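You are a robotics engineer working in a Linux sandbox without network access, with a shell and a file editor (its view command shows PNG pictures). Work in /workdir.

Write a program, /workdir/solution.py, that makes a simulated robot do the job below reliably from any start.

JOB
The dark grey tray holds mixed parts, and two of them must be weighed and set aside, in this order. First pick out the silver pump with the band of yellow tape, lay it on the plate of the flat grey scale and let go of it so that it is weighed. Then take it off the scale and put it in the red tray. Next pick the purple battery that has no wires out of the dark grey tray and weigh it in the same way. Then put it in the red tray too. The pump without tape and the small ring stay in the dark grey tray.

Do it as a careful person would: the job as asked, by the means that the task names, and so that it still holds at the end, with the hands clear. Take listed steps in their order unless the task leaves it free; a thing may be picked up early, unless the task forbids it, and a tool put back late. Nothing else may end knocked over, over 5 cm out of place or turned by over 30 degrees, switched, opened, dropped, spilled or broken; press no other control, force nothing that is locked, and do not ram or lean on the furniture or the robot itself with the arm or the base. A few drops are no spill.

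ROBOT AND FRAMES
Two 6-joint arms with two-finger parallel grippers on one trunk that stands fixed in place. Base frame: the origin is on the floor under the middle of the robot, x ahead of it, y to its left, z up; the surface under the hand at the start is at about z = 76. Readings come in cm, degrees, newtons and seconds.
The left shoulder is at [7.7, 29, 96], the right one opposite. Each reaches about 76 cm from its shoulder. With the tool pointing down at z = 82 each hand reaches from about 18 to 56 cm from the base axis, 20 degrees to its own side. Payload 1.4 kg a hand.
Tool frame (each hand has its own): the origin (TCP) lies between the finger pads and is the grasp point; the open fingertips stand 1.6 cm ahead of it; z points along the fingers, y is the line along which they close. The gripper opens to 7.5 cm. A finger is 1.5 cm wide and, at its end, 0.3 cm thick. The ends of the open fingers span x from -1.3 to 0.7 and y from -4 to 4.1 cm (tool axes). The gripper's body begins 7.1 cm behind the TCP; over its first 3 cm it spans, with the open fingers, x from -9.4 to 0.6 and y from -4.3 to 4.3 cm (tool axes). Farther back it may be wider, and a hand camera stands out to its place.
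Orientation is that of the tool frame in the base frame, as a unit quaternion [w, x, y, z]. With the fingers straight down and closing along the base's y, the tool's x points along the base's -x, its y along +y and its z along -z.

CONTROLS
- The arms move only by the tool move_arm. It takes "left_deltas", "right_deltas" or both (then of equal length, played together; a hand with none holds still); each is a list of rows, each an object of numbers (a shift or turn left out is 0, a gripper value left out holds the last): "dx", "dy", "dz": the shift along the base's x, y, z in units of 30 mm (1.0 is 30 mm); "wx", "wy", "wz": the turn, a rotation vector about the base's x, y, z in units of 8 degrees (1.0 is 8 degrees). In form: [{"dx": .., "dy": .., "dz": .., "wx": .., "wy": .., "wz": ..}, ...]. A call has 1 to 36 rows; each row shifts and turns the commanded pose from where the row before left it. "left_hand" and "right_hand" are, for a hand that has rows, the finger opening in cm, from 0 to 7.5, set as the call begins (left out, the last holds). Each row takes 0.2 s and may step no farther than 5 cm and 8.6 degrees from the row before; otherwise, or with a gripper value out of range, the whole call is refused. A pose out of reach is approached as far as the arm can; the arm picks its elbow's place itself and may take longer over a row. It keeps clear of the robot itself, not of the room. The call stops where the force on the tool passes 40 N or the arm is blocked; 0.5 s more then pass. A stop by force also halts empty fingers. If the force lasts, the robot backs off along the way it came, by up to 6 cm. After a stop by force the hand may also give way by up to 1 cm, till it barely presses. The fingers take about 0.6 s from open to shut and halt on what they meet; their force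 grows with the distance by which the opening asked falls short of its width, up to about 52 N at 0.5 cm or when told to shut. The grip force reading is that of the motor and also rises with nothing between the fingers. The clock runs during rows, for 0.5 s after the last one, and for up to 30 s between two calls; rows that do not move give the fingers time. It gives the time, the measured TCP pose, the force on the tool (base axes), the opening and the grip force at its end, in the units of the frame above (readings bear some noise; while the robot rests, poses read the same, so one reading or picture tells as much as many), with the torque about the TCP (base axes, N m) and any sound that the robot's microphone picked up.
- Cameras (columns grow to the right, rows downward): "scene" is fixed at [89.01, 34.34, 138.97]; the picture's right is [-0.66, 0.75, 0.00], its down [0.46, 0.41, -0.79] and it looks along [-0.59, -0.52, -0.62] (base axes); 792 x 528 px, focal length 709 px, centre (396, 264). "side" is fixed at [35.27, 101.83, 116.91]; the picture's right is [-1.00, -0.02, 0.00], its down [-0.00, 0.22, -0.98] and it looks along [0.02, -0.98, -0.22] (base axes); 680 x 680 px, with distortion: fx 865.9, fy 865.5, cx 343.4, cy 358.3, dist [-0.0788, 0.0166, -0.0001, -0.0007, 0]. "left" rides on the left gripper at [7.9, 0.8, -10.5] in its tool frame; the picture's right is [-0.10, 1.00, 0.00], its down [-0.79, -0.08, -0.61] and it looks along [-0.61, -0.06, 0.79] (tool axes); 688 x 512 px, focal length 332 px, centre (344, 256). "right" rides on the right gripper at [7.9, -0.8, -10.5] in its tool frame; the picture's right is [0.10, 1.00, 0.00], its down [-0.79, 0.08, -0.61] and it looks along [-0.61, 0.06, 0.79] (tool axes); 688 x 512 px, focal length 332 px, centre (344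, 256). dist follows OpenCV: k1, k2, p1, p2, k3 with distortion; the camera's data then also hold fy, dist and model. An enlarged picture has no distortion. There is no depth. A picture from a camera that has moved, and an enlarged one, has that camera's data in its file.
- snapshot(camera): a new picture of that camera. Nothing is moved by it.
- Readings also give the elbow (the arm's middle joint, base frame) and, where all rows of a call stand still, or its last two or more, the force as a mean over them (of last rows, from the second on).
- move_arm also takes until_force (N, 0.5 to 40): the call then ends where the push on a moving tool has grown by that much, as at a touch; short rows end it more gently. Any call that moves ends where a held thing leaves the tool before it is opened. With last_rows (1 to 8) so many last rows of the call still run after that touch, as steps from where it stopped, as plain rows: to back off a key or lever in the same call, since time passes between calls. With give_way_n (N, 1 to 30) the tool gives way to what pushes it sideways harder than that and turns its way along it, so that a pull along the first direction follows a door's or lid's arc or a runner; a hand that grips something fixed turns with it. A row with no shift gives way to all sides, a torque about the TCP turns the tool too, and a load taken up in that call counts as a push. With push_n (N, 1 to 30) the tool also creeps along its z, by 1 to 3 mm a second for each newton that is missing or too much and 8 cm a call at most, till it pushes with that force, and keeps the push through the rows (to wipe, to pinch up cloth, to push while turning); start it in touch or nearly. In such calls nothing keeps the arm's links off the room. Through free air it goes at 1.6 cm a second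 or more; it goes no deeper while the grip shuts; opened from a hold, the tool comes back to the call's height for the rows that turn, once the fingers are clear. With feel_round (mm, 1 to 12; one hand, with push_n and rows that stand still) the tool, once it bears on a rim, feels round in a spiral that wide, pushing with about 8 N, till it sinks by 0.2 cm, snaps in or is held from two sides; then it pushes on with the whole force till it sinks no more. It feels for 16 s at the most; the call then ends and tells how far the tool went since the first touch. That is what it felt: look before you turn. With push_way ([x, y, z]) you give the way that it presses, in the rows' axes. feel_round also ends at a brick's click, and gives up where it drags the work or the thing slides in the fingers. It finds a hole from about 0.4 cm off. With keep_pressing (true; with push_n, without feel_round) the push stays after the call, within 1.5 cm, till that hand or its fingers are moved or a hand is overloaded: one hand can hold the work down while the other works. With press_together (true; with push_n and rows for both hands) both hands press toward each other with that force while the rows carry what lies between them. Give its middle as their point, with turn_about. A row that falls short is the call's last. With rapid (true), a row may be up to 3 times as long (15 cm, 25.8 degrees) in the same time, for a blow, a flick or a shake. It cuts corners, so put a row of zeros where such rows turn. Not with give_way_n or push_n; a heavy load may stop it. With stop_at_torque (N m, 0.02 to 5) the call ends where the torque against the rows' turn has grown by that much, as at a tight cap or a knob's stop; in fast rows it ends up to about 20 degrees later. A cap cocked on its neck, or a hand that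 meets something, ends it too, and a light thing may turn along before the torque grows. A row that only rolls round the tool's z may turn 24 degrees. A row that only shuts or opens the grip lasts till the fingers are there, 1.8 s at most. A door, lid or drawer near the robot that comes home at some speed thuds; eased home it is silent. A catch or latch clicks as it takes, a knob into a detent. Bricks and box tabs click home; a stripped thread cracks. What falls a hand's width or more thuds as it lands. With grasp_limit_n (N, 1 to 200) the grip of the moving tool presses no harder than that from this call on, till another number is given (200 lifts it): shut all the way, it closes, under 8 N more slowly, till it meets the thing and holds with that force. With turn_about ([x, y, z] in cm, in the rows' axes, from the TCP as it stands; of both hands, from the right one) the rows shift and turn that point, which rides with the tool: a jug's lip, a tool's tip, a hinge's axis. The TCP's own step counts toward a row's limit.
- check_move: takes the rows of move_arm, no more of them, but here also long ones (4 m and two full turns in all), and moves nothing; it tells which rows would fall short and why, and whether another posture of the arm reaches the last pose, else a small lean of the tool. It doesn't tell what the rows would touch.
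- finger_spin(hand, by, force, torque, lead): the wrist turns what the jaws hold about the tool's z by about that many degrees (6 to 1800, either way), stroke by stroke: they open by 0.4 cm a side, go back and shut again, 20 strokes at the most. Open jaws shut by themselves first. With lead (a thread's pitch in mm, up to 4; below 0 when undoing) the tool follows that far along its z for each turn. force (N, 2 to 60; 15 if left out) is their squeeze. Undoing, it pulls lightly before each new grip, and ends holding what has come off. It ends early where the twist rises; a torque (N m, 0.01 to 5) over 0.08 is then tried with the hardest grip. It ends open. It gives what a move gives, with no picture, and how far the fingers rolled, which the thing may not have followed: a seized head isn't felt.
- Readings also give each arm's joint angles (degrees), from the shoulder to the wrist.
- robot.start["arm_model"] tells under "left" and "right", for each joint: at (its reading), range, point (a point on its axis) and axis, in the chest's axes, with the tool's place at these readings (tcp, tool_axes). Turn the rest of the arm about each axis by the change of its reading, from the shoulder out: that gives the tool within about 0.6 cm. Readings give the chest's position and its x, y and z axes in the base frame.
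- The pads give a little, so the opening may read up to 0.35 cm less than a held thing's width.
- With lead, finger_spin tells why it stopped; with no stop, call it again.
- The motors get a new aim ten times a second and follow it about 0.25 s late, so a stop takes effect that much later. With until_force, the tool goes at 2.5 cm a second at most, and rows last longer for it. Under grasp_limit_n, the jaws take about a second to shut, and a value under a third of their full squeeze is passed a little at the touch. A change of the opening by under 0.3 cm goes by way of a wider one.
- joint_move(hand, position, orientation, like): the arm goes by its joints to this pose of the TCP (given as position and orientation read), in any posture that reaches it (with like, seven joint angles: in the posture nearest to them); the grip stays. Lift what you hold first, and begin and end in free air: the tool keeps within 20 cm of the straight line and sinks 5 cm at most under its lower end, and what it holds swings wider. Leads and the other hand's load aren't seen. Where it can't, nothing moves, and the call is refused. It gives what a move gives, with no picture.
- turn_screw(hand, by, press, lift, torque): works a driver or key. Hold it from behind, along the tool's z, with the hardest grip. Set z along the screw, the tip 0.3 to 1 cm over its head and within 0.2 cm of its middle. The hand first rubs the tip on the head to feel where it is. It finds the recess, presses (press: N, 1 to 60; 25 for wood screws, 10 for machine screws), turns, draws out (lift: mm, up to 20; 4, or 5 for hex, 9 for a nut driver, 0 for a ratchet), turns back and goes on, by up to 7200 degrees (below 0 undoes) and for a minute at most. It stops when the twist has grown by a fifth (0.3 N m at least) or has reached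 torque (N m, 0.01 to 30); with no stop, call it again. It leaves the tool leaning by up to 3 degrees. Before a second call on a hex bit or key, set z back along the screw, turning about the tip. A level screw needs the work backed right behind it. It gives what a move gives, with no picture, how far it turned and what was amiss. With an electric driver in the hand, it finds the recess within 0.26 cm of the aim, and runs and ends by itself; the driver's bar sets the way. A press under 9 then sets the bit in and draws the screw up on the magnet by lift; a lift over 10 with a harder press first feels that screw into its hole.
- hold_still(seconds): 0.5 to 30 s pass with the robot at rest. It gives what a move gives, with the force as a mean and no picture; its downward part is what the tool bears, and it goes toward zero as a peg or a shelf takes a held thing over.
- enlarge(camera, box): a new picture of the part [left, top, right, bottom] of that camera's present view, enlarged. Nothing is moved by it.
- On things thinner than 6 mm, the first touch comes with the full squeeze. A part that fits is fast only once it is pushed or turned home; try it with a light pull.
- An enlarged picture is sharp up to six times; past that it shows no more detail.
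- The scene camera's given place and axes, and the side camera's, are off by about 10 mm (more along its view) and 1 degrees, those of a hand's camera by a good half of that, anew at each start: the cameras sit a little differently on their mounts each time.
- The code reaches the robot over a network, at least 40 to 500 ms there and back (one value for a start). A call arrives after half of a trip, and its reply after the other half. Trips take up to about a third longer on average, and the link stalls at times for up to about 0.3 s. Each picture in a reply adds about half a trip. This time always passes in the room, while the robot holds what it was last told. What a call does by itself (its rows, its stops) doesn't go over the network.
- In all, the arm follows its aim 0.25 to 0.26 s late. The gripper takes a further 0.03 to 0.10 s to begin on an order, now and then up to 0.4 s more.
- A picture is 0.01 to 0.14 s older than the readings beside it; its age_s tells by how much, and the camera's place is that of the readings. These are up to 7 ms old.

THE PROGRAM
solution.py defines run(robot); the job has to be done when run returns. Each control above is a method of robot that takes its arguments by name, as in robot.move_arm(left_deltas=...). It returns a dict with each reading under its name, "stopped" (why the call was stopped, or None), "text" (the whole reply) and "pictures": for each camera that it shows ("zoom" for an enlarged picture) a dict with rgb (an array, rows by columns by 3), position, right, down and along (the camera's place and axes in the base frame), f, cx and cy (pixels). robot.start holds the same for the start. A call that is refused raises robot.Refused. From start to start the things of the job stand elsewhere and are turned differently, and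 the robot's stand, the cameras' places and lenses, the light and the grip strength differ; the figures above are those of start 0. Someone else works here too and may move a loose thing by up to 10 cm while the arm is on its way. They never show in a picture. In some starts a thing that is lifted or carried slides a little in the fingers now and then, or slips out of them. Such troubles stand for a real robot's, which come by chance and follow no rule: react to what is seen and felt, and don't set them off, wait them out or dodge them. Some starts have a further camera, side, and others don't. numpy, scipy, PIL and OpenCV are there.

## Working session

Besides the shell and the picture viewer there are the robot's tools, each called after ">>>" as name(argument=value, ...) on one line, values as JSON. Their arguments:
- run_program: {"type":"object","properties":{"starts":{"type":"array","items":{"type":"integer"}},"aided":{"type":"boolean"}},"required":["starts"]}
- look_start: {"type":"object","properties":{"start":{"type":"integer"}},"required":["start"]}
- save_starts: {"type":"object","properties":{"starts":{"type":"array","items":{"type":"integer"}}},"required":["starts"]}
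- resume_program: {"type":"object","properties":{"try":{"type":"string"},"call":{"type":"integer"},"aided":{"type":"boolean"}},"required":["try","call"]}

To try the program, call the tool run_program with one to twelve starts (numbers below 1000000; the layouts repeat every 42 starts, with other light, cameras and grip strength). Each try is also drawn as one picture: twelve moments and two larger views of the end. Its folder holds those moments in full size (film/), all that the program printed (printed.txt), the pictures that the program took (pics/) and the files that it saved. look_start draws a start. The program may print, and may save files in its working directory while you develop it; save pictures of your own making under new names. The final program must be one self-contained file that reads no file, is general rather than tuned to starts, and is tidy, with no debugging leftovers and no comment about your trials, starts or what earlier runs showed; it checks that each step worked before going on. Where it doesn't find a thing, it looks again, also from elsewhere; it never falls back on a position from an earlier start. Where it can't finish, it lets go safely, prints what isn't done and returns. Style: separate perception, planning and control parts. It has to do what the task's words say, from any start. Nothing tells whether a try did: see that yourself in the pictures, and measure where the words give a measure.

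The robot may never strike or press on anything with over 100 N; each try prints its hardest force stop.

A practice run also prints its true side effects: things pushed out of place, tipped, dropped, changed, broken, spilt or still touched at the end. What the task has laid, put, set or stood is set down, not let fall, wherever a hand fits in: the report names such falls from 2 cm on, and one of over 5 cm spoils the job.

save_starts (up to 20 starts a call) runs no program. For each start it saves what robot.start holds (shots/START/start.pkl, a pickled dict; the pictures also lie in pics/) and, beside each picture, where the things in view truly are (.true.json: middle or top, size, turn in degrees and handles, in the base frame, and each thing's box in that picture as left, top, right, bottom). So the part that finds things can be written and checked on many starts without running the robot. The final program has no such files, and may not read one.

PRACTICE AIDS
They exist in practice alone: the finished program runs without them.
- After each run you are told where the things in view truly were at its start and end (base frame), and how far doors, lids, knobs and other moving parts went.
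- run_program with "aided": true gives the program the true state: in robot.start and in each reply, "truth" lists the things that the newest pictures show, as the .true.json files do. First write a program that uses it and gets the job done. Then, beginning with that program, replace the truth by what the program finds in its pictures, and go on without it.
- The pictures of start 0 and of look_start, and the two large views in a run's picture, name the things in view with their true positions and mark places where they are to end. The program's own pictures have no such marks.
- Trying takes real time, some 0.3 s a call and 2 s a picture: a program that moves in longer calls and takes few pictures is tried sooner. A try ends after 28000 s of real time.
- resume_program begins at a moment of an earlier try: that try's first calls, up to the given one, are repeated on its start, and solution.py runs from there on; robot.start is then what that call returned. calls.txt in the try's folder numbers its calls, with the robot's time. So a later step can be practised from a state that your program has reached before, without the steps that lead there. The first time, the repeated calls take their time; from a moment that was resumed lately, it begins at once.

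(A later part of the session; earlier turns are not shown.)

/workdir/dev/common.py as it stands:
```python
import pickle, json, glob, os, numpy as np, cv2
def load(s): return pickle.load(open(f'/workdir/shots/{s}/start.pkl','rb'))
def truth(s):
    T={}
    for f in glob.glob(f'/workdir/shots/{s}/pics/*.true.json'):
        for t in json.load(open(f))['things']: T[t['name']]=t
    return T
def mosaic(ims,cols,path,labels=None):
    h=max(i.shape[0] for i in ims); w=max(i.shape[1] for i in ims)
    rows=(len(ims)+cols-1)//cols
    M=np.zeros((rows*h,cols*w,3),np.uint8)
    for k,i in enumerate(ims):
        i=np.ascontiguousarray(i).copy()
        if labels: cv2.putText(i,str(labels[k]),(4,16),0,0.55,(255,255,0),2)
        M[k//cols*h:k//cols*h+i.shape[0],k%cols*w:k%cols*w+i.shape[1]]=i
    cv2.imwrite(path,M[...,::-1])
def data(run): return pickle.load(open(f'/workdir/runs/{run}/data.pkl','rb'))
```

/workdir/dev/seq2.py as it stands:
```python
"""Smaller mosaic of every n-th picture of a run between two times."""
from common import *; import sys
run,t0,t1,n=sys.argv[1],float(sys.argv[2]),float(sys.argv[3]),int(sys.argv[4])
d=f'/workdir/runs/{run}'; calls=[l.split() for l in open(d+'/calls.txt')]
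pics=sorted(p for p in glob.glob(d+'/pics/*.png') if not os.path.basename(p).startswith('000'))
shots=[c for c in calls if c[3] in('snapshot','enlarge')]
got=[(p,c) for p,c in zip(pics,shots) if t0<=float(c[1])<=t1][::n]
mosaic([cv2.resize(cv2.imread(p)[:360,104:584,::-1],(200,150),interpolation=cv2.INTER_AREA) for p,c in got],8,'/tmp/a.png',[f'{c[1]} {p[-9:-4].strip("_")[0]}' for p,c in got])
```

View /tmp/w1.png

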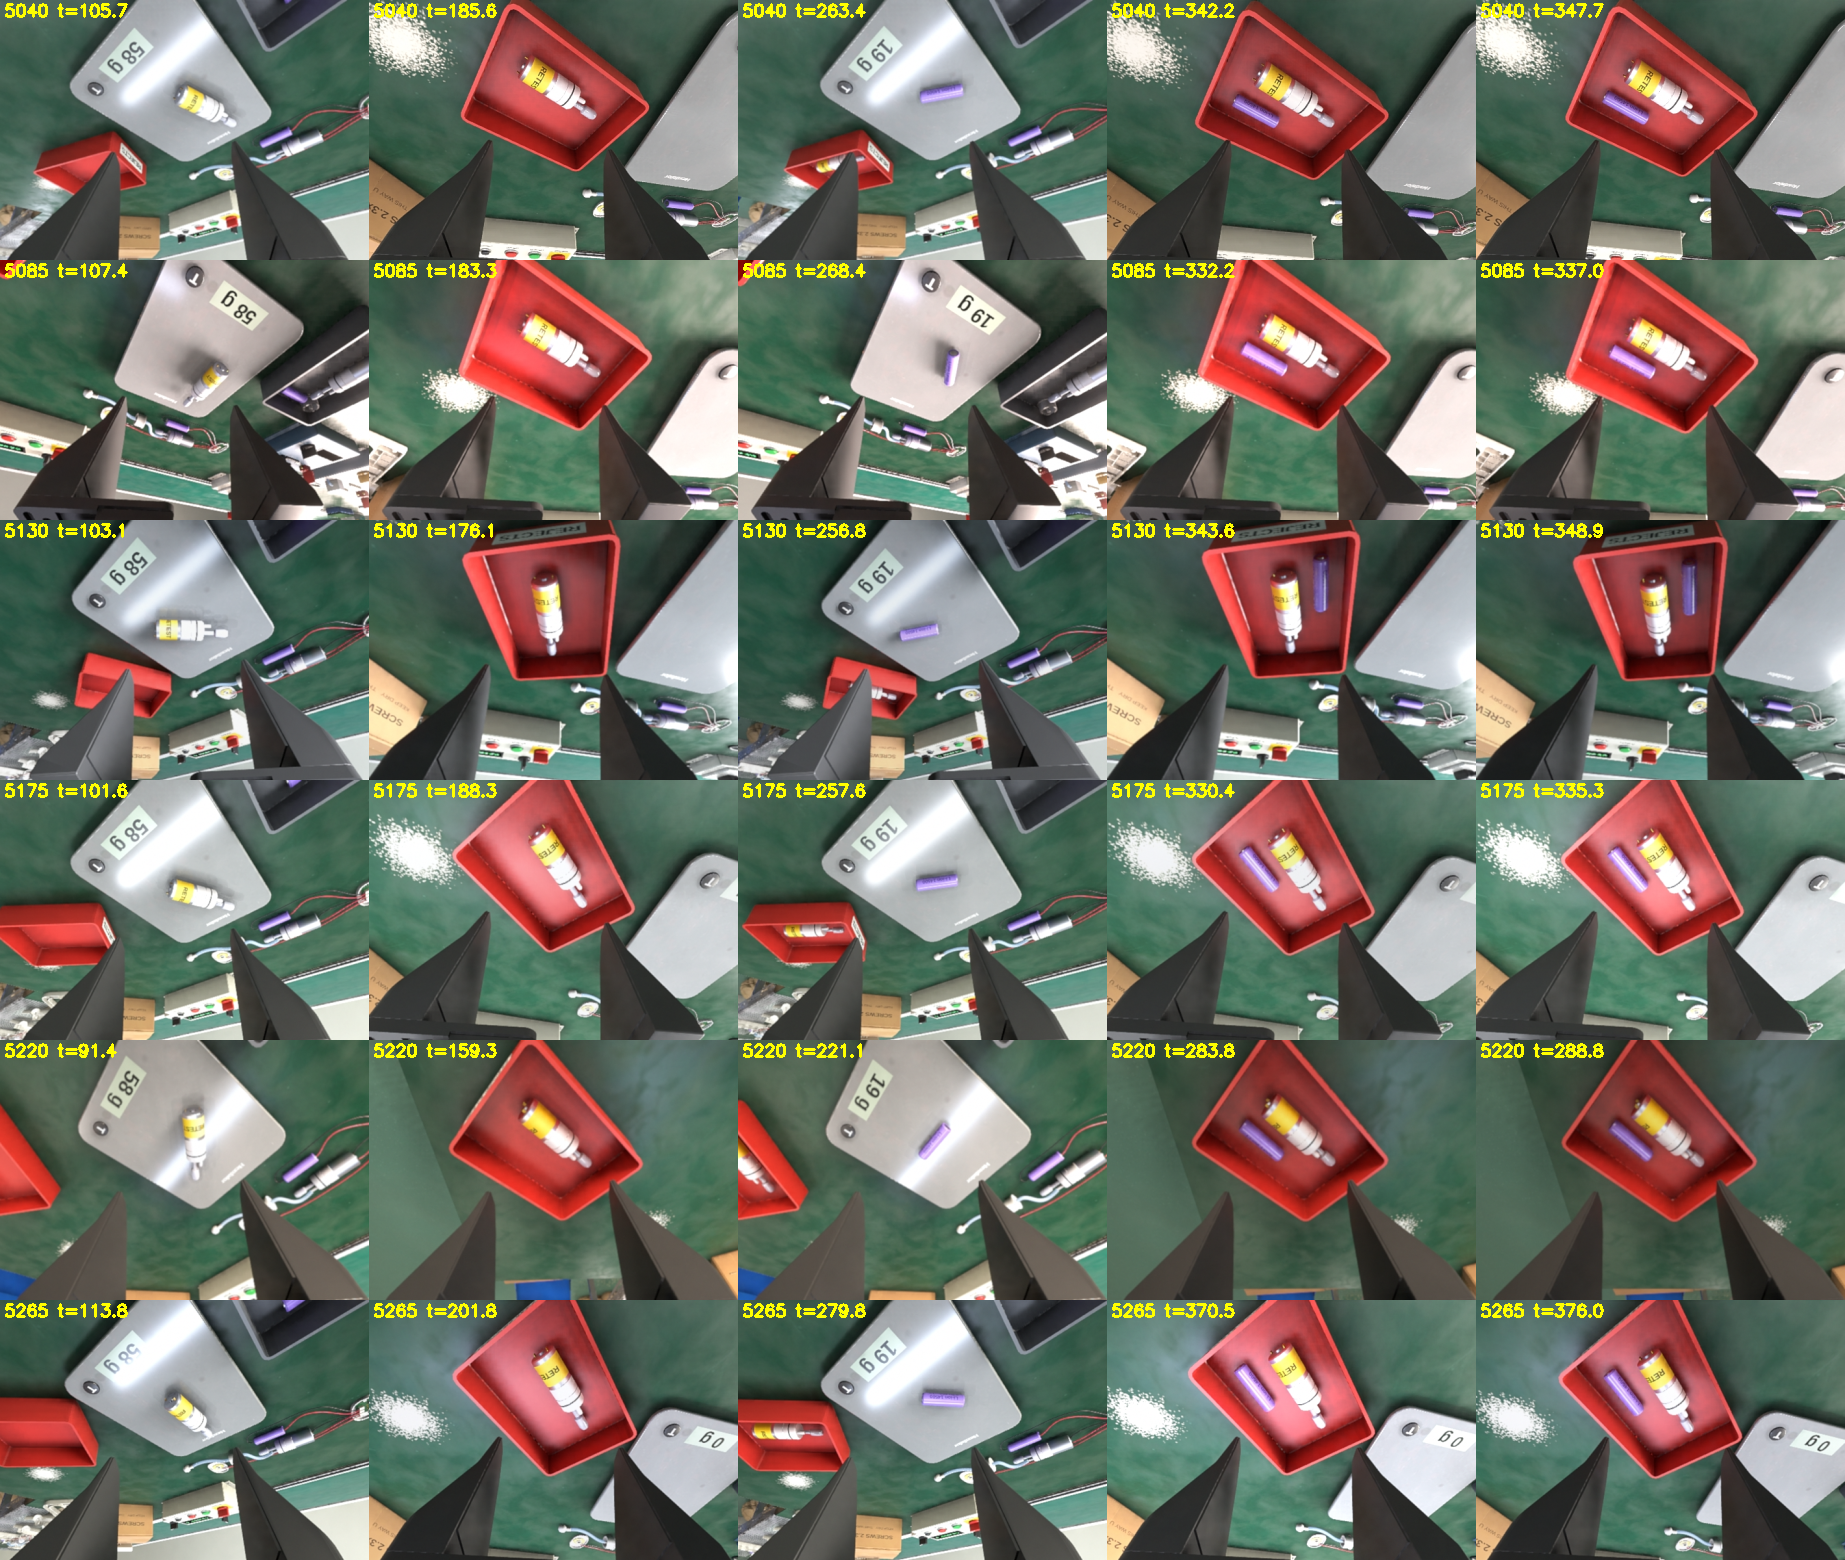

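View /tmp/w2.png

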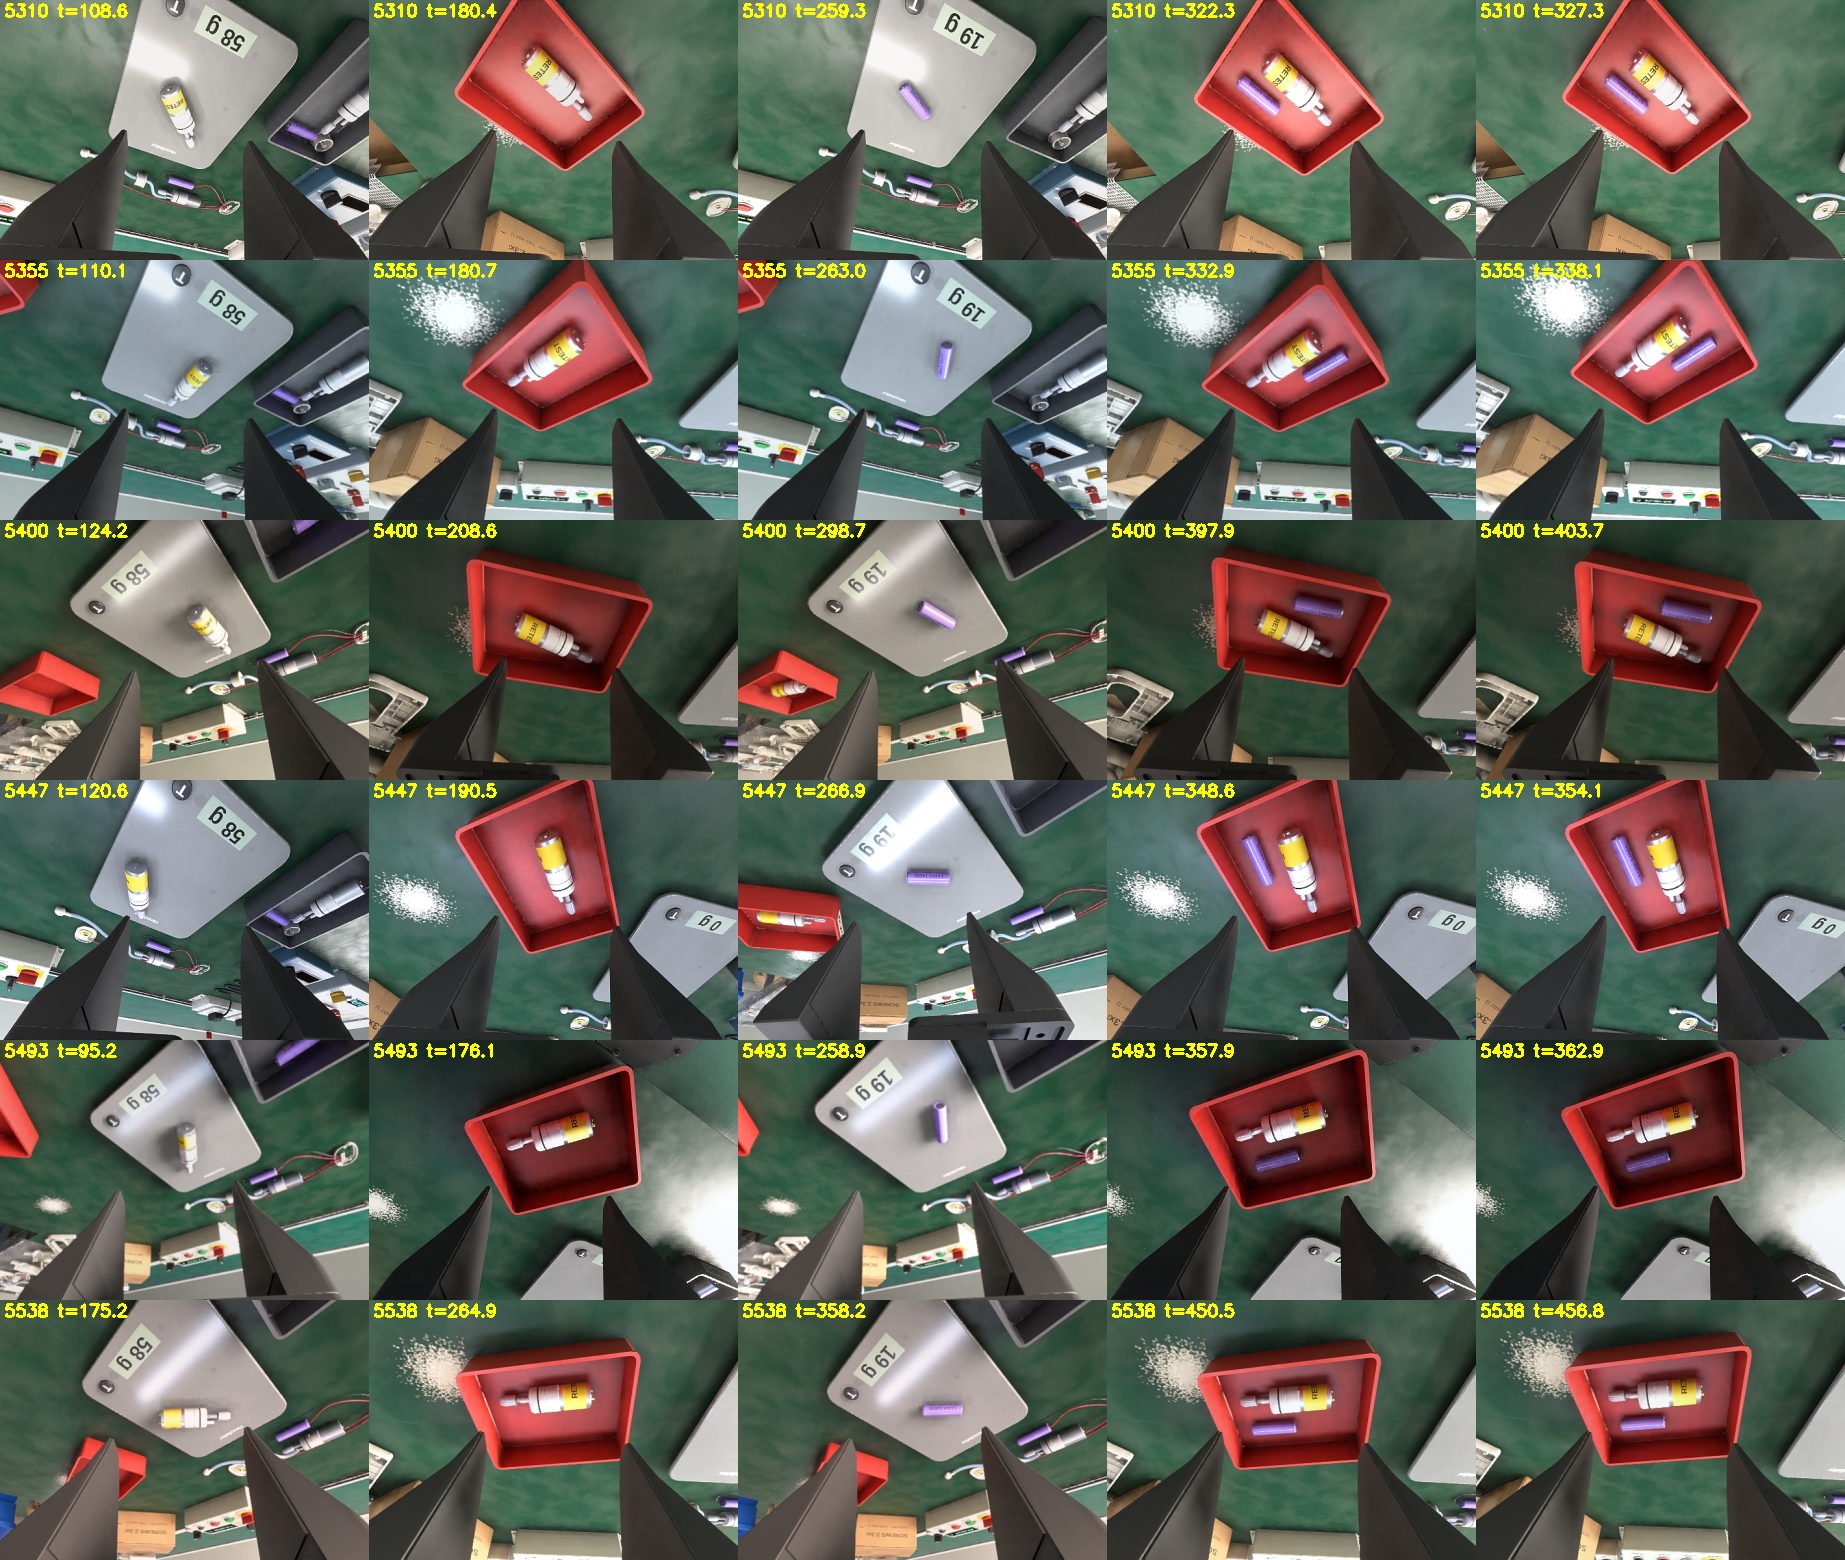

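```bash
cd /workdir/dev; python3 seq2.py 045_start5538 20 150 1; cp /tmp/a.png /tmp/s1.png; python3 seq2.py 045_start5493 178 345 1; cp /tmp/a.png /tmp/s2.png
```

```text
(no output)
```

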